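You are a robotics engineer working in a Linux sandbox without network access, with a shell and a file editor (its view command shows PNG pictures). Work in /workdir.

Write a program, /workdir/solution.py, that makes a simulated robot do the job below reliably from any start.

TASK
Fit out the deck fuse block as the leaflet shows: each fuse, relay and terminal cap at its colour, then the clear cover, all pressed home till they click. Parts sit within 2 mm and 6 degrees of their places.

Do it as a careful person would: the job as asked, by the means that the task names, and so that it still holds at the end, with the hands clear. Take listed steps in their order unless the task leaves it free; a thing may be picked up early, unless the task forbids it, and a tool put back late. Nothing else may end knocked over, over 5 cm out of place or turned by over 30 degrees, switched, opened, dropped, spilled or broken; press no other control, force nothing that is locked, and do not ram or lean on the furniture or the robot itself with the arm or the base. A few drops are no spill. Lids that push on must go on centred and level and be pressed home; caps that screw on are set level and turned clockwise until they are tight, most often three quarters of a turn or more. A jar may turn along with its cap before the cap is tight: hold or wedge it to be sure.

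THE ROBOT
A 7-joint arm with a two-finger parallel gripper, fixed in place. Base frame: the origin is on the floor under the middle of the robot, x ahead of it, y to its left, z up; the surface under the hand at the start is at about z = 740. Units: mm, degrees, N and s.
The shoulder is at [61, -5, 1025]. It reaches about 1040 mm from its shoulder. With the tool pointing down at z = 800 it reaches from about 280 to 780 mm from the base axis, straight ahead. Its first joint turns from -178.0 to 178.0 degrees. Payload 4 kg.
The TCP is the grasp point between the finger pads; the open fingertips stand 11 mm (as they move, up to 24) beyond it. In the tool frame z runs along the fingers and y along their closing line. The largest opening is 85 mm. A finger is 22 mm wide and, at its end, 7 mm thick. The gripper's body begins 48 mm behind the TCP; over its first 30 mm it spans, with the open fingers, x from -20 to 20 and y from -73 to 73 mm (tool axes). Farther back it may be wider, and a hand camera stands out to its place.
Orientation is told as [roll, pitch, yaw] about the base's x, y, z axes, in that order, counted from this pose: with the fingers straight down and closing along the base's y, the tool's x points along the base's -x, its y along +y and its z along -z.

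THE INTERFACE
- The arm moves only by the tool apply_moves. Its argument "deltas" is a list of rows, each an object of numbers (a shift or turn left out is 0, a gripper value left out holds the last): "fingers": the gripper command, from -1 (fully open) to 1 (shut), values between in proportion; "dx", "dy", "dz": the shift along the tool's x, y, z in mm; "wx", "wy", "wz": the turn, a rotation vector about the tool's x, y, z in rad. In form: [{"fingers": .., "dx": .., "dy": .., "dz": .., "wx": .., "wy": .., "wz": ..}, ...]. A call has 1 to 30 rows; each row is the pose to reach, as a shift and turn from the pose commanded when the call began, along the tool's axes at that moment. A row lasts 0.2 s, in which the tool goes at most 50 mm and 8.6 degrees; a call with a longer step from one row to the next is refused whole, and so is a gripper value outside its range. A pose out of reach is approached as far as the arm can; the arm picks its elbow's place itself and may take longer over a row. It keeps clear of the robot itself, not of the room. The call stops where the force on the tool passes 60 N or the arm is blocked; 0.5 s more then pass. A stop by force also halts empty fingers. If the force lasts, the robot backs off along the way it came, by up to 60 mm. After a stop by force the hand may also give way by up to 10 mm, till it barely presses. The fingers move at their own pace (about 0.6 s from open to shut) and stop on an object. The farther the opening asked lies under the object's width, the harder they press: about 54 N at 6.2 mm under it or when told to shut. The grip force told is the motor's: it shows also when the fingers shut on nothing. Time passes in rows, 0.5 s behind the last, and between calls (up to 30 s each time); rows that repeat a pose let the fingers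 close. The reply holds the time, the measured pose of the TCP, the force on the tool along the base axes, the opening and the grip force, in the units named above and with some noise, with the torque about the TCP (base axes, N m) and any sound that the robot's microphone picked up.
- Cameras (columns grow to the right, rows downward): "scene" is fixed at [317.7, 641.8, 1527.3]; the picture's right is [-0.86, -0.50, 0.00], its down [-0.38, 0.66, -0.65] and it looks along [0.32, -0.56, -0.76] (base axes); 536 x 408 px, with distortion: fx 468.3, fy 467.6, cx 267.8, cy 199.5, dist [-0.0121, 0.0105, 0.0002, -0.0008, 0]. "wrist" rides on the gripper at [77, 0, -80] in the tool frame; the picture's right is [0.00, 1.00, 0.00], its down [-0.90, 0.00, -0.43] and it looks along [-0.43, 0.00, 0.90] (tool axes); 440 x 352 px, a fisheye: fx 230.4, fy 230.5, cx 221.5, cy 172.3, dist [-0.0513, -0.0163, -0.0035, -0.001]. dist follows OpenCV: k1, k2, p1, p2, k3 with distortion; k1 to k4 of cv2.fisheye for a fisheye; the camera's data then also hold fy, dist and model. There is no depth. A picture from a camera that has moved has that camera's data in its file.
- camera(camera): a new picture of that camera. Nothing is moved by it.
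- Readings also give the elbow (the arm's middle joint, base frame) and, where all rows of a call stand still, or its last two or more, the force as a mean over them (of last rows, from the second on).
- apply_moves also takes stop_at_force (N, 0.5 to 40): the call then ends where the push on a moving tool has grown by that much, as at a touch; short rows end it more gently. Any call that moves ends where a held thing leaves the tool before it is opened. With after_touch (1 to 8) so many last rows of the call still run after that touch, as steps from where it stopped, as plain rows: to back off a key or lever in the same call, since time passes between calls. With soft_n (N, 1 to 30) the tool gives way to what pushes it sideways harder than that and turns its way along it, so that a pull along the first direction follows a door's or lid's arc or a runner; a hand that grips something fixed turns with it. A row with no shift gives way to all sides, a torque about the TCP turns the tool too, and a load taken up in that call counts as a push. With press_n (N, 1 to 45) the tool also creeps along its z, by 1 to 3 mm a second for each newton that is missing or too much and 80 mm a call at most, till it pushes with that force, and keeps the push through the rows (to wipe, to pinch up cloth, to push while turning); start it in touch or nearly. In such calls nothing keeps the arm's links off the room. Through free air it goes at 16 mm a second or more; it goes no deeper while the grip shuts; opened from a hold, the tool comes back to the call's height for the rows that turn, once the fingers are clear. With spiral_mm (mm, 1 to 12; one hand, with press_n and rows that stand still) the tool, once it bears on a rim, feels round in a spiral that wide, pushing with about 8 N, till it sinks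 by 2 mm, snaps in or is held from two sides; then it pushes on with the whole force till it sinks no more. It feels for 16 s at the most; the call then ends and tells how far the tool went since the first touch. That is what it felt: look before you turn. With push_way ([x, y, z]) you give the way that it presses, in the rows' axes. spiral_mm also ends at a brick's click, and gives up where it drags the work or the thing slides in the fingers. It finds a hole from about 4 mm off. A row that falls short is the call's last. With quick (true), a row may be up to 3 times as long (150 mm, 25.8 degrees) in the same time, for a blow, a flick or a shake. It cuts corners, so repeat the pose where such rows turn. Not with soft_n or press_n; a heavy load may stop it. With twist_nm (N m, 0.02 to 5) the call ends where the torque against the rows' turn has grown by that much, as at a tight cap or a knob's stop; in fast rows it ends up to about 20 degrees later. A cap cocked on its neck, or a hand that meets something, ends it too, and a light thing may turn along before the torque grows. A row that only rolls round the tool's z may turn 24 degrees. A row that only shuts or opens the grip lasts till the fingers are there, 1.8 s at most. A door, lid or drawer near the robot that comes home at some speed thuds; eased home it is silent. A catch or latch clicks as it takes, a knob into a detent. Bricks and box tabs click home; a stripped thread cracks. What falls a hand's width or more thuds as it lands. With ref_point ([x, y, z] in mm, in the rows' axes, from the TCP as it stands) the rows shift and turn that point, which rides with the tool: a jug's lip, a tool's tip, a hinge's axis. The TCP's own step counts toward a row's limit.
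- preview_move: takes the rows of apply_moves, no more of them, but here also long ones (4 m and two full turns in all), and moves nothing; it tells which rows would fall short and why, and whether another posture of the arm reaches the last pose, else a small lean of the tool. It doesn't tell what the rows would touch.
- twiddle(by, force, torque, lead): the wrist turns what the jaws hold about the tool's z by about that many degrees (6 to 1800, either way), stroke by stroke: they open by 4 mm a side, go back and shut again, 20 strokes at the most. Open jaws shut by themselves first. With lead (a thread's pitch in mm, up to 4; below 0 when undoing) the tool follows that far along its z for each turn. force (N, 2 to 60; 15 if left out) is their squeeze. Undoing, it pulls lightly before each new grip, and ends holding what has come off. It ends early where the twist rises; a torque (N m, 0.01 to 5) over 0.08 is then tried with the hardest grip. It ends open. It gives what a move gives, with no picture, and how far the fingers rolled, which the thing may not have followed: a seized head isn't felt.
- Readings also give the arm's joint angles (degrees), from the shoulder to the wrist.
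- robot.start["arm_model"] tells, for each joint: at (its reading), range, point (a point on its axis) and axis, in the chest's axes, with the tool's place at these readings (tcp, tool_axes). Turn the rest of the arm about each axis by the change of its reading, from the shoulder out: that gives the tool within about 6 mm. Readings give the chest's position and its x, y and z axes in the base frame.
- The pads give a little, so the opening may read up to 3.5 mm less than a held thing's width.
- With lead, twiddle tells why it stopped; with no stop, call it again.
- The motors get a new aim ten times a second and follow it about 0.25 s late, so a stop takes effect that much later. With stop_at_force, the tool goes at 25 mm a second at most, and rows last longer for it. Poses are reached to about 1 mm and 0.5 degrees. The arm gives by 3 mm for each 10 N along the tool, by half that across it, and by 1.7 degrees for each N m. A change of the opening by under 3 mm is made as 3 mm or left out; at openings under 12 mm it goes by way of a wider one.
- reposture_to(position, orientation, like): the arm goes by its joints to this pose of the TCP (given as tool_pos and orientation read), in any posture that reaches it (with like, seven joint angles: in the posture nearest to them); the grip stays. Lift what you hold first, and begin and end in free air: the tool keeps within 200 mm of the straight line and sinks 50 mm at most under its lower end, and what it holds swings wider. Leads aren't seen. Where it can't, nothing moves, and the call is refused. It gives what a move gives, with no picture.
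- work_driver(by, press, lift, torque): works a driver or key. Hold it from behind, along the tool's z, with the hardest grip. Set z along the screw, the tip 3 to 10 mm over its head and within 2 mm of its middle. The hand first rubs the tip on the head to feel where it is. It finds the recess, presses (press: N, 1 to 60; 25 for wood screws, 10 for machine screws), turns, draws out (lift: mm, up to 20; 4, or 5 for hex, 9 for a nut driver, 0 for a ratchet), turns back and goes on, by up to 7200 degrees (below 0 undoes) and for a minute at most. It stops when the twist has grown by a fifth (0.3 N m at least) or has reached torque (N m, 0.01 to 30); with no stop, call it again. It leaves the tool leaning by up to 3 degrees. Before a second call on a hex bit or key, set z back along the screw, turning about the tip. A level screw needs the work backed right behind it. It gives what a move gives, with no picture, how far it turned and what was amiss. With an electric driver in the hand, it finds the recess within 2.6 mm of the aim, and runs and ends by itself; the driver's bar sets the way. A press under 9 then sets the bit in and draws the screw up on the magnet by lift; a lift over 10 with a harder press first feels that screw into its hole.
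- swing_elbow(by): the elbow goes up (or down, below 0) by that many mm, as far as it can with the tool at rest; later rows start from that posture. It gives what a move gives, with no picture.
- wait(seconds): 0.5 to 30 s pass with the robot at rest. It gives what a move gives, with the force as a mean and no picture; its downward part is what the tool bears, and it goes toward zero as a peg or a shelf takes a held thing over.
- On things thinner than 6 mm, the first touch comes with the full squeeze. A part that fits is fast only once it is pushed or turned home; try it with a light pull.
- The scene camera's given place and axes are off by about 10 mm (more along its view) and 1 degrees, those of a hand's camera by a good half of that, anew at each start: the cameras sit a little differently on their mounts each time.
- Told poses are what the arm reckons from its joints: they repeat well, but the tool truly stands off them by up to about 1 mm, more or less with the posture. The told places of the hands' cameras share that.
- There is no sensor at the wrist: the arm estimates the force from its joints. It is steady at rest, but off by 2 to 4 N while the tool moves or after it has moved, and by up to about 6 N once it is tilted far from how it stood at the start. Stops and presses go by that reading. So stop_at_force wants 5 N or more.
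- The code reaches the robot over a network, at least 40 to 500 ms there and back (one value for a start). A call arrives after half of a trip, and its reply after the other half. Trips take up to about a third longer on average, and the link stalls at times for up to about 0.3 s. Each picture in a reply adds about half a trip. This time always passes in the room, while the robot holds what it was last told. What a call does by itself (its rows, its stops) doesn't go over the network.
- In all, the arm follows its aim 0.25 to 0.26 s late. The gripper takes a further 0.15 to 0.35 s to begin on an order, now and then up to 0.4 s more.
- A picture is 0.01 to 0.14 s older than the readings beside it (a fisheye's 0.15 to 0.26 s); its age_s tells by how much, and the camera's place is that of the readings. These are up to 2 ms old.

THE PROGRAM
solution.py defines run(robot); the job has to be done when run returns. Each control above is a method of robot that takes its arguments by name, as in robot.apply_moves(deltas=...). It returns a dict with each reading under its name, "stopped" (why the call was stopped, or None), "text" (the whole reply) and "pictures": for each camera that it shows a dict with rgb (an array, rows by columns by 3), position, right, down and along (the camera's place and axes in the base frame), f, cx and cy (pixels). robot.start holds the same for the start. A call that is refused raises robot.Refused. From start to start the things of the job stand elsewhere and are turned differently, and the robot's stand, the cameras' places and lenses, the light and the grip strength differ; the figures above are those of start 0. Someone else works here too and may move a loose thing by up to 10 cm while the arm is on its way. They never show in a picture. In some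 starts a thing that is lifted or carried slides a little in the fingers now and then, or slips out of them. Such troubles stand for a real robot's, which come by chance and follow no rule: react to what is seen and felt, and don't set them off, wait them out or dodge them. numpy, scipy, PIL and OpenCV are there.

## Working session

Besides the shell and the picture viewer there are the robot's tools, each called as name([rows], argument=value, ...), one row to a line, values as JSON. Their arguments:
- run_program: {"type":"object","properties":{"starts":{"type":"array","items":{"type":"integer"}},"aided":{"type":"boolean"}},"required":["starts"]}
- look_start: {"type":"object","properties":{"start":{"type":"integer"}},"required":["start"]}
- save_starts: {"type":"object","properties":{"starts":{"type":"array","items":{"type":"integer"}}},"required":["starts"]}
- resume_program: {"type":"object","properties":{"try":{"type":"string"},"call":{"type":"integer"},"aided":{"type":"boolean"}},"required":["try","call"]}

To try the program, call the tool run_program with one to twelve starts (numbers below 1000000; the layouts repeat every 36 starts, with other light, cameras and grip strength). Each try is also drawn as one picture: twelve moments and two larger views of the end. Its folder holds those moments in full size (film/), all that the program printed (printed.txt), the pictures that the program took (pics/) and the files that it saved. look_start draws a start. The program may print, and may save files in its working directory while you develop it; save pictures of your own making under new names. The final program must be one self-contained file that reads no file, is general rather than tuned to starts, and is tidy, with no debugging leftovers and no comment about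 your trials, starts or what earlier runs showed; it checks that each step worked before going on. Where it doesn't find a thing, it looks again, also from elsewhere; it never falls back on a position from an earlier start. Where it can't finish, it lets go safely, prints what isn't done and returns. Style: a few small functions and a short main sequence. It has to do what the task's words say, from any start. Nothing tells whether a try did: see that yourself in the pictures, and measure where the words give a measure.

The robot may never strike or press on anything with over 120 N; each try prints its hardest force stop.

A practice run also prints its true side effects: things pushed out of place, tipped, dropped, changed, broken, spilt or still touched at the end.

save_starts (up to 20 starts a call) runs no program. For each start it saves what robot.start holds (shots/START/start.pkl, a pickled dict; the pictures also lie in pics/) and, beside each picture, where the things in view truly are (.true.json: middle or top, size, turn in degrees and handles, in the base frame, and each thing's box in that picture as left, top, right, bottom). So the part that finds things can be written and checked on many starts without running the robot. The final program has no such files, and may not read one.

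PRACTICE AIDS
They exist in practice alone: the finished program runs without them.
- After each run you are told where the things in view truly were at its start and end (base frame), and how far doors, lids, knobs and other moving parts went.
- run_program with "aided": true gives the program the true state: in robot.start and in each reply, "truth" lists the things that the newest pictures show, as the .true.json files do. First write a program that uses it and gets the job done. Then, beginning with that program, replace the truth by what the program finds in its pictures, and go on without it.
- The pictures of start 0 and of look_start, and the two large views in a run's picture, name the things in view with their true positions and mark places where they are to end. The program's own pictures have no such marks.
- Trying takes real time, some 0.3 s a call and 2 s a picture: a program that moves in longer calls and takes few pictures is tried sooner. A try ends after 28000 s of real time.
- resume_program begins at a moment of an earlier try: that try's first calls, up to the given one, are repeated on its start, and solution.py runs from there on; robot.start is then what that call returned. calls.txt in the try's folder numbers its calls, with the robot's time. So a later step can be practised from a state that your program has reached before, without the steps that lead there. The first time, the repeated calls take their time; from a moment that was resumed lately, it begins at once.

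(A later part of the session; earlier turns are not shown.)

```bash
cd /workdir; cat p/d_view.py p/e_find.py
```

```text
# ---------------------------------------------------------------- pictures

# Tints are logs of red and of blue over green, less the mat's.
TINTS = {MAT_BLUE: [(0, 0), (0.06, -0.04)], LIGHT: [(0.21, -0.17), (0.27, -0.25)], WOOD: [(0.44, -0.46), (0.53, -0.62)],
         BLUE: [(-0.35, 0.3), (0, 0.26)], GREEN: [(-0.7, -0.75), (-0.25, -0.55)], YELLOW: [(0.35, -1), (0.4, -1.6)],
         ORANGE: [(0.8, -0.7), (0.82, -1), (0.95, -1.5)], RED: [(0.85, -0.15), (1.2, -0.4), (1.5, -0.3)]}


def told_pose(picture):
    axes = np.transpose([picture['right'], picture['down'], picture['along']])
    return frame(Rotation.from_matrix(axes).as_matrix(), picture['position'])


class Camera:
    """The hand's fisheye; its mount is its pose in the tool frame, as told and as found."""

    def __init__(self, picture, tool):
        self.told_mount = self.mount = inv(tool) @ told_pose(picture)
        self.focus = np.array([picture['f'], picture['fy']])
        self.middle = np.array([picture['cx'], picture['cy']])
        self.bending = np.r_[picture['dist'][3::-1], 1]
        height, width = picture['rgb'].shape[:2]
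        spread = (np.stack(np.meshgrid(np.arange(width), np.arange(height)), -1) - self.middle) / self.focus
        table = np.linspace(0, 1.2, 200)
        angle = np.interp(length(spread), table * np.polyval(self.bending, table ** 2), table)[..., None]
        self.rays = np.concatenate([unit(spread) * np.sin(angle), np.cos(angle)], -1)
        self.field = np.pad(length(spread)[3:-3, 3:-3] < 0.92, 3)

    def project(self, points):
        aside = np.hypot(points[..., 0], points[..., 1]) + 1e-9
        angle = np.minimum(np.arctan2(aside, points[..., 2]), 1.4)
        scale = angle * np.polyval(self.bending, angle ** 2) / aside
        return points[..., :2] * scale[..., None] * self.focus + self.middle


def sample(image, pixels, smooth=cv2.INTER_LINEAR):
    flat = pixels.reshape(-1, 2).astype(np.float32)
    padded = np.pad(flat, ((0, 1024 - len(flat) % 1024), (0, 0))).reshape(-1, 1024, 2)
    values = cv2.remap(image, padded, None, smooth).reshape((-1,) + image.shape[2:])
    return values[:len(flat)].reshape(pixels.shape[:-1] + image.shape[2:])


class View:
    """One picture. All is in the kit's frame, whose pose in the base frame each picture finds for itself."""

    def __init__(self, camera, picture, kit, opening):
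        self.camera, self.opening = camera, opening
        self.reading = told_pose(picture) @ inv(camera.told_mount)
        self.rgb = picture['rgb'].astype(np.float32)
        self.field = camera.field.astype(np.float32)
        self.place(kit)

    def place(self, kit):
        self.kit, self.tool = kit, inv(kit) @ self.reading
        self.pose = self.tool @ self.camera.mount
        self.eye = origin(self.pose)
        self.fingers = fingers(self.opening).at(self.tool)

    def project(self, points):
        return self.camera.project((points - self.eye) @ self.pose[:3, :3])

    def sees(self, points, solid):
        seen = sample(self.field, self.project(points)) > 0.99
        seen[seen] = ~(solid + self.fingers.grown(1.5)).hides(self.eye, points[seen])
        return seen

    def tell_hues(self):
        """Gives each pixel its hue, judged against the mat's colour."""
        logs = np.log(cv2.GaussianBlur(self.rgb, None, 0.6) + 8)
        colour = np.dstack([(logs - logs[..., 1:2])[..., ::2], logs.mean(2)])
        spots = lattice(8, 19, 50, 0) + (-30, 0, MAT + 0.5)
        found = sample(colour, self.project(spots[self.sees(spots, KIT)]))
        bluish = found[found[:, 1] - found[:, 0] > 0.2]
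        if len(bluish) > 30:
            self.camera.mat = np.median(bluish, 0)
        colour -= self.camera.mat
        misses = np.array([np.min([length(colour[..., :2] - tint) for tint in tints], 0) for tints in TINTS.values()])
        hues = np.array(list(TINTS), np.int16)[np.argmin(misses, 0)]
        mat, wood, grey = hues == MAT_BLUE, hues == WOOD, hues == LIGHT
        ground = np.float32((mat | wood) & self.camera.field & (colour[..., 2] > -0.9))
        sums = cv2.blur(np.dstack([ground * colour[..., 2], ground]), (71, 71))
        shade = colour[..., 2] - sums[..., 0] / (sums[..., 1] + 0.01) - 2.5 * (colour[..., 0] - colour[..., 1]) * mat
        hues[grey & (shade < -0.2) | mat & (shade < -1.05)] = DARK
        hues[(mat | wood) & (shade < -0.7)] |= DARK
        hues[wood & (misses[list(TINTS).index(ORANGE)] < 0.25)] |= ORANGE
        hues[grey & ndimage.maximum_filter(mat, 5) & ndimage.maximum_filter(wood, 5)] |= MAT_BLUE | WOOD
        self.hues = hues

    def cast(self, solid):
        """A window of the picture that holds the solid, and there the distance to it; endless beside it."""
        pixels = self.project(apply(solid.poses, lattice(1, 1, 1, 1) * solid.halves[:, None])).reshape(-1, 2)
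        margin = 2 + 0.1 * np.ptp(pixels, axis=0)
        (left, top), (right, bottom) = np.maximum([pixels.min(0) - margin, pixels.max(0) + margin], 0).astype(int)
        window = np.s_[top:bottom, left:right]
        rays = self.camera.rays[window]
        depth = np.full(rays.shape[:2], np.inf)
        for pose, half in zip(inv(solid.poses) @ self.pose, solid.halves):
            way = np.tensordot(pose[:3, :3], rays, (1, 2)) + 1e-9
            middle, spread = -origin(pose)[:, None, None] / way, half[:, None, None] / np.abs(way)
            enter, leave = (middle - spread).max(0), (middle + spread).min(0)
            depth = np.where((0 < enter) & (enter < leave), np.minimum(enter, depth), depth)
        return window, depth

    def normals(self, edges):
        """For edge points: the pixel, the outward normal there, and how far a shift moves it along that (px/mm)."""
        points, outward = edges[..., 0, :], edges[..., 2, :] + edges[..., 3, :]
        across = unit(np.cross(edges[..., 1, :], points - self.eye))
        across *= np.sign(dot(across, outward))[..., None]
        pixels = self.project(points)
        along = unit(self.project(points + 0.1 * edges[..., 1, :]) - pixels)
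        normal = along[..., ::-1] * (-1, 1)
        gain = dot(self.project(points + 0.1 * across) - pixels, normal)[..., None] * 10
        return pixels, normal * np.sign(gain), across * np.abs(gain)

    def facing(self, edges):
        """How squarely the more and the less turned-up face of each edge looks at the camera."""
        cosines = dot(edges[..., 2:, :], unit(self.eye - edges[..., :1, :]))
        return cosines.max(-1), cosines.min(-1)

    def showing(self, edges, solid):
        """The edge points that should show as sharp lines."""
        more, less = self.facing(edges)
        edges = edges[(more > 0.12) & ((less < -0.02) | (less > 0.25))]
        return edges[self.sees(edges[:, 0] + 0.5 * (edges[:, 2] + edges[:, 3]), solid)]

    def contrast(self, edges, shifts):
        """How much the picture changes across the edges, at each shift of them."""
        across = 1.5 * self.normals(edges)[1]
        pixels = self.project(edges[:, 0] + shifts[:, None])
        return np.minimum(length(sample(self.rgb, pixels + across) - sample(self.rgb, pixels - across)), 70).sum(1)

    def match(self, edges, reach):
        """The picture's edges within reach px of the model's: px/mm for shifts, offsets (px) and weights."""
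        pixels, normal, gain = self.normals(edges)
        offsets = np.arange(-reach - 0.75, reach + 0.8, 0.25)
        profile = sample(self.rgb, pixels[:, None] + normal[:, None] * offsets[:, None], cv2.INTER_CUBIC)
        slope, offsets = length(profile[:, 4:] - profile[:, :-4]), offsets[3:-3]
        before, here, after = slope[:, :-2], slope[:, 1:-1], slope[:, 2:]
        peaks = here * ((here >= before) & (here >= after))
        best = np.arange(len(edges)), np.argmax(peaks * np.exp(-0.85 * (offsets / reach) ** 2), 1)
        fine = 0.125 * (after[best] - before[best]) / np.maximum(2 * here[best] - before[best] - after[best], 1e-3)
        return gain, offsets[best[1]] + np.clip(fine, -0.13, 0.13), np.clip((peaks[best] - 4) / 20, 0, 1)


def lattice(spacing, *counts):
    return spacing * np.array(list(itertools.product(*(range(-count, count + 1) for count in counts))), float)


STEP_UNITS = np.array([1, 1, 1, 0.01, 0.01, 0.01])


def levers(edges, gain, centre):
    """How a step about the centre (turns in hundredths of a radian) moves edges in the picture."""
    return np.concatenate([gain, np.cross(edges[..., 0, :] - centre, gain) / 100], -1)


def robust_step(rows, offsets, weights, reach, damping):
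    step = np.zeros(rows.shape[1])
    for scale in (4, 1, 0.5, 0.25, 0.25):
        weighted = rows.T * weights / (1 + ((offsets - rows @ step) / (scale * reach)) ** 2)
        step = np.linalg.solve(weighted @ rows + damping, weighted @ offsets)
    return step * np.resize(STEP_UNITS, len(step))


def agreement(offsets, weights, least):
    return np.sum((weights > 0.2) & (np.abs(offsets) < 1)) / max(len(offsets), least)


LEVEL = np.array([1, 1, 1, 1e9, 1e9, 1])


def calibrate(views, loose):
    """Fits the camera's mount to the finger pads, and it and one pose of the kit to the kit's edges."""
    camera, shifts = views[0].camera, lattice(1.5, 10, 10, 10)
    votes = sum(view.contrast(moved(pad_edges(view.opening), view.tool), shifts @ view.tool[:3, :3].T) for view in views)
    camera.mount = shift(-shifts[np.argmax(votes)]) @ camera.mount
    register(views[0], loose, rough=True)
    kit = views[0].kit
    for reach in (6, 5, 4, 3, 2, 1.5, 1.25):
        rows, found = [], []
        for view in views:
            view.place(kit)
            pads = moved(pad_edges(view.opening), view.tool)
            for edges, weight, of_kit in ((pads, 1, 0), (view.showing(KIT_EDGES, KIT + loose), 0.05, 1)):
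                gain, offsets, weights = view.match(edges, reach if of_kit else min(reach, 3))
                own = -levers(edges, gain, view.eye) @ np.kron(np.eye(2), view.pose[:3, :3])
                rows.append(np.c_[levers(edges, gain, 0) * of_kit, own])
                found.append(np.c_[offsets, weights * weight])
        step = robust_step(np.vstack(rows), *np.vstack(found).T, reach, np.diag(np.r_[0.05 * LEVEL, [0.05] * 3, [2] * 3]))
        kit = kit @ nudged(np.eye(4), step[:6])
        camera.mount = camera.mount @ nudged(np.eye(4), step[6:])
    return kit


def register(view, loose, rough=False):
    """Fits the view's own pose of the kit; returns the share of the kit's edges that agree."""
    view.place(view.kit)
    if rough:
        shifts = lattice(1.5, 10, 10, 0)
        view.place(view.kit @ shift(shifts[np.argmax(view.contrast(view.showing(KIT_EDGES, KIT + loose), shifts))]))
    for reach in (5, 4, 3) * rough + (3, 2, 1.5, 1.25):
        edges = view.showing(KIT_EDGES, KIT + loose)
        gain, offsets, weights = view.match(edges, reach)
        below = view.eye * (1, 1, 0)
        step = robust_step(levers(edges, gain, below), offsets, weights, reach, np.diag(20 * LEVEL))
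        view.place(view.kit @ nudged(shift(below), step) @ shift(-below))
    return agreement(offsets, weights, 40)


def spot_block(view, height):
    """The block's rough pose from its pattern of white and black, or None."""
    plane = np.r_[view.eye[:2], height] + lattice(4, 130, 130, 0).reshape(261, 261, 3)
    picture = np.where(view.sees(plane, Solid()), sample(view.rgb.min(2), view.project(plane)), view.rgb.mean())
    best = 0.45, None
    for yaw in range(-180, 180, 4):
        points = apply(turn(Z, -yaw), lattice(4, 40, 40, 0))
        dark = (SOCKETS + copies(box(28, 28, 1), STUDS)).grown(2).distances(points).min(0) == 0
        pattern = 0.45 + 0.55 * (PLATE.distances(points)[0] == 0) - 0.9 * dark
        scores = cv2.matchTemplate(picture, pattern.reshape(81, 81).astype(np.float32), cv2.TM_CCOEFF_NORMED)
        _, score, _, (column, row) = cv2.minMaxLoc(scores)
        if score > best[0]:
            best = score, shift(plane[row + 40, column + 40]) @ turn(Z, yaw)
    return best[1]
# ---------------------------------------------------------------- finding the parts

# How much a fit is damped in each shift and turn.
FREE, FLAT = np.diag([1, 1, 1, 0.02, 0.02, 0.02]), np.diag([1, 1, 1e9, 1e9, 1e9, 0.02])


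class Part:
    """A part with the hues it may show, and its pose in the kit's frame while that is known."""

    def __init__(self, kind, colour, seats=()):
        self.kind, self.colour, self.seats = kind, colour, seats
        self.name = 'clear cover' if kind is COVER else f'{COLOURS[colour]} {kind.name}'
        self.hues = METAL if colour == LIGHT else colour
        self.pose, self.pressed, self.seated = None, False, False

    def looks(self, pose):
        pale = self.hues | METAL | (MAT_BLUE if self.colour == BLUE else WOOD)
        pieces = (self.kind.lettering, pale), (self.kind.body, self.hues), (self.kind.pins, METAL)
        return [(solid.at(pose), hues) for solid, hues in pieces if len(solid.poses)]


def list_parts(views):
    """The parts in the leaflet's order, each with the seats that are marked with its colour."""
    parts, pale = [], {BLUE: MAT_BLUE, ORANGE: WOOD}
    for view in views:
        view.tell_hues()
    for kind, colours, seats, marks in STEPS:
        patches = np.array(marks)[:, None] + lattice(2, 2, 4, 0)
        seen = np.hstack([sample(view.hues, view.project(patches), cv2.INTER_NEAREST) * view.sees(patches, KIT) for view in views])
        votes = np.transpose([np.sum(seen & (colour | pale.get(colour, 0)) > 0, 1) for colour in colours])
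        marked = np.array(colours)[linear_sum_assignment(votes, maximize=True)[1]]
        parts += [Part(kind, colour, shift(np.array(seats)[marked == colour])) for colour in colours]
    return parts


class Backdrop:
    """What a view should show: for each pixel the distance and the hues that may be there."""

    def __init__(self, view, things, under=None):
        self.view = view
        self.depth = under.depth.copy() if under else np.where(view.camera.field, 600, 0).astype(np.float32)
        self.hues = under.hues.copy() if under else np.full(view.hues.shape, ANY, np.int16)
        for solid, hues in things:
            window, depth = view.cast(solid)
            self.hues[window][depth < self.depth[window]] = hues
            self.depth[window] = np.minimum(depth, self.depth[window])

    def evidence(self, hues, window=np.s_[:]):
        """How much each pixel speaks for a thing of these hues in front of the backdrop."""
        seen = self.view.hues[window]
        fits, expected = seen & hues > 0, seen & self.hues[window] > 0
        return np.float32([[-0.2, -1], [1, 0]])[fits.astype(int), expected.astype(int)]

    def clear(self, points, pixels):
        return length(points - self.view.eye) < sample(self.depth, pixels, cv2.INTER_NEAREST) + 3

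    def showing(self, edges):
        edges = self.view.showing(edges, Solid())
        return edges[self.clear(edges[:, 0], self.view.project(edges[:, 0]))]

    def support(self, things):
        """The evidence at each pixel that the things would cover."""
        front = Backdrop(self.view, things, self)
        covered = np.nonzero(front.depth < self.depth)
        return self.evidence(front.hues[covered], covered)


def likely_spots(backs, part, spots, count):
    """The points of the grid where the views agree best that the part's colour is."""
    votes = 0
    for back in backs:
        pixels = back.view.project(spots)
        votes += sample(back.evidence(part.colour), pixels) * back.clear(spots, pixels)
    votes = ndimage.gaussian_filter(votes, 1, mode='constant')
    peaks = votes * (votes == ndimage.maximum_filter(votes, 7))
    return spots.reshape(-1, 3)[np.argsort(-peaks, None)[:count]]


def climb(backs, part, poses, blurs, damping=FREE):
    """Moves the poses till the part's outline holds as much evidence as it can."""
    for blur in blurs:
        pulls = [cv2.GaussianBlur(back.evidence(part.hues), None, blur) * 2 * blur for back in backs]
        for _ in range(4):
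            edges, stiffness, push = moved(part.kind.edges, poses), damping, 0
            for back, pull in zip(backs, pulls):
                more, less = back.view.facing(edges)
                pixels, _, gain = back.view.normals(edges)
                outline = (more > 0) & (less < 0) & back.clear(edges[..., 0, :], pixels)
                rows = levers(edges, gain, origin(poses)[:, None]) * outline[..., None]
                stiffness = stiffness + np.swapaxes(rows, 1, 2) @ rows
                push = push + np.swapaxes(rows, 1, 2) @ sample(pull, pixels)[..., None]
            poses = nudged(poses, np.linalg.solve(stiffness, push)[..., 0] * STEP_UNITS)
    return poses


def edge_matches(backs, part, pose, reach):
    rows, found = [], []
    for back in backs:
        edges = back.showing(moved(part.kind.edges, pose))
        gain, offsets, weights = back.view.match(edges, reach)
        rows.append(levers(edges, gain, origin(pose)))
        found.append(np.c_[offsets, weights])
    return np.vstack(rows), *np.vstack(found).T


def polish(backs, part, pose, damping=FREE):
    """Fits the part's edges to the pictures' edges."""
    for reach in (2.5, 2, 1.5, 1.25):
        pose = nudged(pose, robust_step(*edge_matches(backs, part, pose, reach), reach, damping))
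    return pose


def print_contrast(back, pose):
    """How much a relay's top shows two lines of print along its y, with a gap between them."""
    strokes = [back.showing(moved(np.array([[(x, y, 12.2), X, Z, -Z] for y in range(-8, 9, 2)]), pose)) for x in (-5, 0, 5)]
    return np.dot([0.5, -1, 0.5], [back.view.contrast(edges, np.zeros((1, 3)))[0] for edges in strokes])


def merit(backs, part, pose):
    """How well a pose agrees with the pictures' hues, edges and print, and how little it reaches into the kit."""
    score = sum(back.support(part.looks(pose)).sum() for back in backs)
    _, offsets, weights = edge_matches(backs, part, pose, 1.5)
    score += 6 * np.sum(np.minimum(2 * weights, 1) * np.exp(-(offsets / 0.7) ** 2) - 0.4)
    if part.kind is RELAY:
        score += 0.3 * sum(print_contrast(back, pose) for back in backs)
    sunk = -min(part.kind.body.gaps(pose, KIT).min(), part.kind.solid.gaps(pose, KIT[0] + TABLE).min())
    return score / len(backs) + 30 * (part.kind in (CAP, COVER)) * pose[2, 2] - 15 * max(sunk - 1.5, 0)


def settled(part, pose):
    """The nearest pose in which the part rests flat on the mat or the table."""
    rest = max(part.kind.rests, key=lambda rest: dot(rest[2, :3], pose[2, :3]))
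    spin = pose[:3, :3] @ rest[:3, :3].T
    yaw = np.degrees(np.arctan2(spin[1, 0] - spin[0, 1], spin[0, 0] + spin[1, 1]))
    beside = KIT[0].distances(origin(pose)[None] * (1, 1, 0) + MAT * Z)[0, 0] > 0
    return shift(*origin(pose)[:2], -9 * beside) @ turn(Z, yaw) @ rest


def resting(part, pose):
    return np.allclose(settled(part, pose), pose, atol=0.05)


def watching(backs, point, count=8):
    """The backdrops of the nearest views that have the point in sight."""
    around = point + lattice(12, 1, 1, 0) + 5 * Z
    seeing = [back for back in backs if back.clear(around, back.view.project(around)).sum() > 3]
    return sorted(seeing, key=lambda back: length(back.view.eye - point))[:count]


def fit(backs, part, spot):
    """The part's best pose about the spot, and its merit."""
    backs = watching(backs, spot)
    if len(backs) < 2:
        return -np.inf, None
    poses = climb(backs, part, frame(Rotation.random(24, 1).as_matrix(), spot), (4, 3, 2))
    poses = sorted(poses, key=lambda pose: -sum(back.support(part.looks(pose)).sum() for back in backs))[:2]
    poses = np.vstack([pose @ part.kind.twins for pose in climb(backs, part, np.array(poses), (1.5, 1))])
    held = [polish(backs, part, pose) for pose in part.kind.holders if length(origin(pose) - spot) < 20]
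    flat = [polish(backs, part, settled(part, pose), FLAT) for pose in poses]
    free = [polish(backs, part, pose) for pose in poses]
    return max(((merit(backs, part, pose) + bonus, pose) for poses, bonus in ((held, 20), (flat, 20), (free, 0))
                for pose in poses), key=lambda pair: pair[0])


def with_parts(backs, parts):
    things = [piece for part in parts if part.pose is not None for piece in part.looks(part.pose)]
    return [Backdrop(back.view, things, back) for back in backs]


def doubt(backs, part, pose):
    """The greatest share of the part's pixels that one of the views speaks against."""
    supports = [back.support(part.looks(pose)) for back in backs]
    return max(np.sum(support < -0.5) / (len(support) + 200) for support in supports)


def refit(back, part):
    """The part's pose, shifted and turned on the level if one view from above speaks clearly for that."""
    if lean(unit(back.view.eye - origin(part.pose))) > 55:
        return part.pose
    poses = [polish([back], part, pose, FLAT) for pose in (part.pose, *climb([back], part, part.pose[None], (3, 2, 1), FLAT))]
    return max([part.pose] + poses, key=lambda pose: merit([back], part, pose) - 25 * apart(pose, part.pose)[0])


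SPOTS = (lattice(5, 46, 88, 8) + (-30, 0, 10)).reshape(93, 177, 17, 3)


def locate(backs, parts):
    """Checks the loose parts' poses against the views, and looks for those that aren't known."""
    for part in parts:
        near = watching(backs, origin(part.pose)) if part.pose is not None and not part.seated else []
        near = with_parts(near, [other for other in parts if other is not part])
        if near and doubt(near, part, part.pose) > 0.3:
            part.pose = None
        elif len(near) > 2 and length(near[2].view.eye - origin(part.pose)) < 230:
            again = [part.pose] + [polish(near, part, pose) for pose in climb(near, part, part.pose[None], (2, 1))]
            part.pose = max(again + [polish(near, part, settled(part, again[1]), FLAT)],
                            key=lambda pose: merit(near, part, pose) + 20 * resting(part, pose))
    backs = with_parts(backs, parts)
    for part in sorted((part for part in parts if part.pose is None), key=lambda part: -np.prod(part.kind.solid.halves[0])):
        fits = [fit(backs, part, spot) for spot in likely_spots(backs, part, SPOTS, 3 if part.colour & (DARK | RED) else 1)]
        score, pose = max(fits, key=lambda pair: pair[0])
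        if score > 100 and doubt(watching(backs, origin(pose)), part, pose) < 0.4:
            part.pose = pose
            backs = with_parts(backs, [part])
```

```bash
cd /workdir; cat p/f_bench.py p/g_plan.py
```

```text
# ---------------------------------------------------------------- getting about and looking

FLOOR = KIT[0] + TABLE
FIXTURES = KIT[1:] + LEAFLET + BASKET
# A look is a point on the mat, the hand's heading, the view's slant and its distance.
AT_BLOCK = [(0, 0, 180, 0, 260), (0, 0, 180, -25, 190), (0, 40, 90, 25, 180), (0, -50, 60, 15, 180),
            (0, -40, 270, 25, 180), (0, 60, 300, 15, 180)]
QUARTERS = [(-95, 210), (60, 215), (60, 355), (-95, 365)]
EVERYWHERE = ([(0, -270, 270, 25, 230), (-120, -180, 270, 25, 200), (-120, -180, 180, 0, 230), (0, -270, 180, -10, 250),
               (0, -270, 90, 0, 250), (-60, -40, 90, 15, 220), (-30, 30, 180, 0, 230), (-60, 60, 270, 15, 220)]
              + [(x, y, 270, 30, 175) for x, y in QUARTERS] + [(x, y, 180, -15, 175) for x, y in QUARTERS[::-1]]
              + [(x, y, 90, 30, 175) for x, y in QUARTERS])


class Bench:
    """The arm, its camera, what is known of the kit and the parts, and where something may have been upset."""

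    def __init__(self, robot):
        self.arm, self.kit = Arm(robot), np.eye(4)
        self.parts, self.held, self.misses = [], None, []
        self.lost, self.upset = True, None
        self.camera = Camera(robot.start['pictures']['wrist'], self.arm.reading)

    def others(self, *parts):
        return [part for part in self.parts if part not in (*parts, self.held) and part.pose is not None]

    def things(self, *but):
        return union(part.kind.solid.at(part.pose) for part in self.others(*but))

    def room(self):
        """What the hand keeps clear of on its way, with the places where unseen parts might stand."""
        solid = FLOOR + FIXTURES + self.things()
        if not self.parts or any(part.pose is None for part in self.parts if part.kind is COVER):
            solid += box((-195, 135), (-420, -140), (MAT, MAT + 65))
        unsure = not self.parts or any(part.pose is None for part in self.parts)
        return solid + box((-195, 135), 840, (MAT, MAT + 40)) if unsure else solid

    def travel(self, goal, load=Solid()):
        """Takes the hand and its load to the goal, in as low a bow as is free."""
        arm, body, room = self.arm, hand(self.arm.opening or self.arm.width) + load, self.room()
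        ends = body.gaps(np.array([arm.aim, goal]), room).min(0)
        for rise, bow in itertools.product((0, 25, 50, 90), (0, 30, 70, 120)):
            lift = shift(rise * (Z - 0.2 * arm.outward(origin(goal))))
            path = arm.swing(lift @ arm.aim, lift @ goal)
            path[:, :3, 3] += bow * np.sin(np.linspace(0, np.pi, 25))[:, None] * (Z - 0.4 * arm.outward(origin(goal)))
            if np.all(body.gaps(path, room) > np.minimum(ends - 0.5, 10)) and np.isfinite(arm.strain(path[3:-3])).all():
                break
        else:
            raise Trouble('no free way for the hand')
        check(arm.follow(np.vstack([path, goal[None]])))

    def snapshot(self):
        picture = self.arm.robot.camera(camera='wrist')['pictures']['wrist']
        return View(self.camera, picture, self.kit, self.arm.width + 5 * bool(self.held))

    def picture(self, load=Solid()):
        """A new view's backdrop without the parts. It also tells the arm where the kit is, seen from there."""
        view = self.snapshot()
        hiding = self.things() + load.at(view.tool)
        trust = len(view.showing(KIT_EDGES, KIT + hiding)) / 2500
        if register(view, hiding) < 0.6:
            view.place(self.kit)
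            agreeing = register(view, hiding, rough=True) if trust > 0.06 else 0.55
            say('rough', trust, agreeing)
            if agreeing > 0.6:
                trust = 1
            elif agreeing > 0.45:
                view.place(self.kit)
            else:
                self.lost = True
                raise Trouble("the board isn't where it was")
        self.kit, self.arm.kit = nudged(self.kit, trust * step_between(self.kit, view.kit)), view.kit
        view.tell_hues()
        return Backdrop(view, SCENERY + [(view.fingers.grown(2), ANY)])

    def go_see(self, x, y, heading, slant, distance):
        """Goes to the free pose that is nearest to the look. Returns whether there is one."""
        target = np.array([x, y, -15.0])
        sideways = np.cross(self.arm.outward(target), Z)
        poses = np.array([shift(target) @ turn(sideways, out) @ turn(Z, heading) @ turn(Y, -slant) @ DOWN
                          @ shift(0, 0, -distance - extra) @ turn(Y, 15) @ shift(-77, 0, 80)
                          for out in (0, 10, -10, 20, -20, 30) for extra in (0, 30, 60)])
        free = (self.arm.strain(poses) < 0.8) & (hand(OPEN).gaps(poses, self.room()).min(1) > 12)
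        if free.any():
            self.arm.opening = OPEN
            self.travel(poses[np.argmax(free)])
        return free.any()

    def find_kit(self):
        """Finds the block, and on it how the camera really sits on the hand."""
        arm = self.arm
        for azimuth in (-8, -35, 20, -60, 45):
            arm.kit = self.kit = np.eye(4)
            arm.reposture(turn(Z, azimuth) @ shift(595, 0, 1000) @ turn(Y, -28) @ turn(Z, 180) @ DOWN)
            kit = spot_block(self.snapshot(), BLOCK_HEIGHT)
            if kit is not None:
                arm.kit = self.kit = kit
                views = [self.snapshot() for look in AT_BLOCK if self.go_see(*look)]
                arm.kit = self.kit = calibrate(views, self.things())
                if np.median([register(view, self.things()) for view in views]) > 0.6:
                    self.lost = False
                    return views
        raise Trouble("the fuse block isn't in sight")

    def survey(self, looks=EVERYWHERE):
        locate([self.picture() for look in looks if self.go_see(*look)], self.parts)
        say('missing', [p.name for p in self.parts if p.pose is None], round(self.arm.reply['time_s']))

    def look_for(self, wanted):
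        """Looks again wherever something is in doubt. Returns those of the wanted parts that are found."""
        if self.lost:
            self.arm.line(shift(0, 0, 100) @ self.arm.aim, 20)
            self.find_kit()
        missing = wanted
        if self.upset is not None:
            self.survey([(*self.upset[:2], *look, 175) for look in ((270, 30), (180, -15), (180, 20), (90, 30))])
            self.upset, missing = None, self.parts
        if any(part.pose is None for part in missing):
            self.survey()
        if all(part.pose is None for part in wanted):
            raise Trouble(f"the {wanted[0].name} isn't in sight")
        return [part for part in wanted if part.pose is not None]
# ---------------------------------------------------------------- choosing grips

# The room that each box of the hand needs, and the room beside the part that the open fingers may have.
NEEDS = np.array([0.6, 0.6, 0.6, 0.6, 2, 2, 3, 5, 5, 4, 4, 5])
SLACKS = {4.5: 0.0, 2.2: 1.5}
HOVER, RELEASE, REGRIP_COST, WORST = 55.0, 3.0, 4.0, 55.0
LAY_DOWN = np.array([(-145, y) for y in range(110, -390, -70)])


@dataclass
class Move:
    """A grip (the tool's pose in the part's frame) and the pose that it takes the part to."""
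    cost: float
    hold: np.ndarray = None
    width: float = 0
    slack: float = 0
    target: np.ndarray = None
    stage: int = 0


def grips_across(side, width, wide, high, step=7.5):
    """Tool poses that close along the side's y on faces of that size, each with its width and a cost."""
    offsets = np.array(list(itertools.product(np.arange(-12, 13, 3.0), [0], np.arange(-9, 14, 1.5) - tip(width))))
    tools = (turn(Y, np.arange(0, 360, step))[:, None] @ shift(offsets)).reshape(-1, 4, 4)
    face = lattice(1 / 13, 6, 0, 6) * (wide, 0, high)
    x, _, z = np.moveaxis(apply(inv(tools), face), -1, 0)
    touched = (np.abs(x) < 10.5) & (z < tip(width) - 0.5) & (z > tip(width) - 37)
    area = touched.mean(1) * max(wide, 8) * high
    middle = touched @ face / np.maximum(touched.sum(1), 1)[:, None]
    costs = 150 / (area + 1) + (middle[:, 0] / 4) ** 2 + (middle[:, 2] / 15) ** 2 + (x.mean(1) / 12) ** 2
    tools, costs = side @ tools[costs < 6.5], costs[costs < 6.5]
    return np.vstack([tools, tools @ turn(Z, 180)]), np.full(2 * len(tools), width), np.tile(costs, 2)


def grips(*sets):
    return tuple(np.concatenate(column) for column in zip(*sets))


ACROSS_X, ACROSS_Y = turn(Z, 90), np.eye(4)
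GRIPS = {FUSE: grips(grips_across(ACROSS_X, 29.2, 8.9, 21.6), grips_across(ACROSS_Y, 8.9, 29.2, 21.6)),
         RELAY: grips(grips_across(ACROSS_X, 28, 28, 25), grips_across(ACROSS_Y, 28, 28, 25)),
         CAP: grips(*(grips_across(turn(Z, angle), 22, 1, 22, 15) for angle in range(0, 180, 30))),
         COVER: grips(grips_across(ACROSS_X, 12, 48, 20), grips_across(ACROSS_Y, 48, 12, 20))}


def skew_grips(part, pose):
    """Grips from above that close in any level direction, on whatever stands out that way."""
    holds, widths, costs = [], [], []
    bottom = part.kind.body.at(pose).corners()[:, 2].min()
    for heading in turn(Z, bearing(pose[:3, 2]) + np.arange(0, 360, 10)):
        x, y, z = apply(inv(heading) @ pose, (part.kind.body + part.kind.pins).corners()).T
        ends = y > y.max() - 1, y < y.min() + 1
        touches, highest = [x[end].mean() for end in ends], min(z[end].max() for end in ends)
        cost = 4 + (np.ptp(touches) / 10) ** 2 + 1.5 * sum(np.ptp(x[end]) < 12 for end in ends)
        for aside, slant, rise in itertools.product(range(-8, 9, 4), range(-20, 21, 10), (1.3, 3, 7, 12)):
            height = bottom + rise + 11 * np.sin(np.radians(abs(slant)))
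            holds.append(heading @ shift(np.mean(touches) + aside, (y.max() + y.min()) / 2, height) @ turn(Y, slant) @ DOWN
                         @ shift(0, 0, -tip(np.ptp(y))))
            widths.append(round(np.ptp(y)))
            costs.append(cost + (aside / 4) ** 2 + 2 * max(height + 4 - highest, 0))
    return inv(pose) @ np.array(holds), np.array(widths), np.array(costs)


def hand_cost(tools, widths, slack, things):
    """The cost of passing things closely; endless where the hand has less room than it needs."""
    costs = np.zeros(len(tools))
    for width in np.unique(widths):
        mine = widths == width
        spare = hand(width + 2 * slack).gaps(tools[mine], things, 10) - NEEDS
        free = (spare > 0).all(1) & (hand(width).gaps(tools[mine], FLOOR, 6) > NEEDS).all(1)
        costs[mine] = np.where(free, 2 * np.exp(-np.abs(spare) / 1.5).sum(1), np.inf)
    return costs


def posture_cost(arm, part, poses, holds, widths, most_slant):
    """The cost of the arm's posture for each pair of a pose of the part and a grip."""
    tools = poses[:, None] @ holds
    slant = lean(-tools[..., :3, 2])
    lowest = tools[..., 2, 3] + tip(widths) * tools[..., 2, 2] - 11 * np.abs(tools[..., 2, 0]) - widths / 2 * np.abs(tools[..., 2, 1])
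    sound = (slant < most_slant) & (lowest > apply(poses, part.kind.body.corners())[..., 2].min(1)[:, None] + 0.4)
    costs = np.where(sound, 2.5 * (slant / most_slant) ** 2, np.inf)
    if sound.any():
        costs[sound] += 3 * np.maximum(arm.strain(tools[sound]), arm.strain(shift(0, 0, 20) @ tools[sound] @ shift(0, 0, -HOVER)))
    return costs


def best_move(bench, part, pose, choices, targets, onward, things, most_slant, limit):
    """The cheapest of the grips that takes the part from the pose to one of the targets, with its onward cost."""
    holds, widths, costs = choices
    costs = costs + posture_cost(bench.arm, part, pose[None], holds, widths, 58)[0]
    for miss in inv(pose) @ np.reshape(bench.misses, (-1, 4, 4)):
        costs += 6 * (length(origin(holds) - origin(miss)) < 8) * (np.abs(holds[:, :3, 1] @ miss[:3, 1]) > 0.96)
    holds, widths, costs = (column[costs < limit] for column in (holds, widths, costs))
    totals = costs + onward[:, None] + posture_cost(bench.arm, part, targets, holds, widths, most_slant)
    slacks, best = np.zeros(len(holds)), Move(limit)
    while totals.size and totals.min() < best.cost:
        t, g = np.unravel_index(np.argsort(totals, None)[:min(200, np.sum(totals < best.cost))], totals.shape)
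        new = np.unique(g[slacks[g] == 0])
        if len(new):
            taking = np.array([cost + hand_cost(pose @ holds[new], widths[new], slack, things) for slack, cost in SLACKS.items()])
            totals[:, new] += taking.min(0)
            slacks[new] = np.array(list(SLACKS))[taking.argmin(0)]
            continue
        full = totals[t, g] + hand_cost(targets[t] @ holds[g], widths[g], RELEASE, things)
        totals[t, g], i = np.inf, np.argmin(full)
        if full[i] < best.cost:
            best = Move(full[i], holds[g[i]], widths[g[i]], slacks[g[i]], targets[t[i]])
    return best


def on_mat(part, poses, things):
    """The poses set down on the first free spots of the mat, with their tops toward either end of the board."""
    poses = turn(Z, -bearing(poses[:, :3, 2])) @ frame(poses[:, :3, :3], np.zeros(3))
    poses[:, 2, 3] = MAT - apply(poses, part.kind.solid.corners())[..., 2].min(1)
    poses = np.vstack([turn(Z, 90) @ poses, turn(Z, 270) @ poses])
    spots = [shift(x, y, 0) @ poses for x, y in LAY_DOWN]
    return np.reshape([spot for spot in spots if part.kind.solid.gaps(spot, things + FIXTURES, 25).min() > 20][:2], (-1, 4, 4))


def laid_out(part, pose):
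    """Whether the part already lies as on_mat would lay it."""
    return resting(part, pose) and length(LAY_DOWN - origin(pose)[:2]).min() < 10 and abs(pose[1, 2]) > 0.94


def places(bench, part, pose, stage, things):
    """Targets and their onward costs: the part's seats at stage 0, holders at stage 1, then spots on the mat."""
    if stage == 0:
        taken = [origin(other.pose) for other in bench.parts if other.seated]
        targets = [seat for seat in part.seats if all(length(origin(seat) - spot) > 15 for spot in taken)]
        onward = np.zeros(len(targets))
    elif stage == 1:
        targets = [holder for holder in part.kind.holders if part.kind.solid.gaps(holder, things).min() > 3]
        onward = [REGRIP_COST + route(bench, part, holder, [0], things).cost for holder in targets]
    else:
        targets = on_mat(part, part.kind.rests if stage == 2 else pose[None], things)
        onward = 20 - 12 * np.round(targets[:, 2, 2])
    yaws = np.arange(0, 360, 360 if stage > 1 else 30 if part.kind is CAP else 180)
    targets = (np.reshape(targets, (-1, 1, 4, 4)) @ turn(Z, yaws)).reshape(-1, 4, 4)
    return targets, np.repeat(onward, len(yaws))


def route(bench, part, pose, stages, things, keep_free=Solid(), given=None):
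    """The first move of the cheapest way to a seat, by way of holders and the mat where the grip must change."""
    best = Move(WORST)
    for stage in stages:
        if best.cost > (0, 7, 24, 27)[stage] and not (stage > 1 and laid_out(part, pose)):
            choices = given or (skew_grips(part, pose) if stage == 3 else GRIPS[part.kind])
            move = best_move(bench, part, pose, choices, *places(bench, part, pose, stage, things + keep_free),
                             FIXTURES + things, 58 if stage else 36, best.cost)
            if move.hold is not None:
                best, move.stage = move, stage
    return best


def reroute(bench, hold, width, stage):
    """A move for the held part with the grip that it has."""
    given = hold[None], np.array([width]), np.zeros(1)
    return route(bench, bench.held, bench.arm.aim @ inv(hold), [stage], bench.things(), given=given)


def plan(bench, wanted):
    """The next part to take, and its move: one of the wanted parts, or else one that is in their way."""
    move, part = min(((route(bench, part, part.pose, range(4), bench.things(part)), part) for part in wanted),
                     key=lambda pair: pair[0].cost)
    if move.hold is not None:
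        return part, move
    others = sorted((other for other in bench.others(part) if not other.seated),
                    key=lambda other: length(origin(other.pose) - origin(part.pose)))
    for away in [[other] for other in others] + [others[:count] for count in (2, 3, 4)]:
        if route(bench, part, part.pose, range(4), bench.things(part, *away)).hold is not None:
            for other in away:
                keep_free = box(110, 110, 60).at(shift(origin(part.pose))) + other.kind.solid.at(other.pose)
                move = route(bench, other, other.pose, range(1, 4), bench.things(other), keep_free)
                if move.hold is not None:
                    return other, move
    raise Trouble(f'there is no room to take the {part.name}')
```

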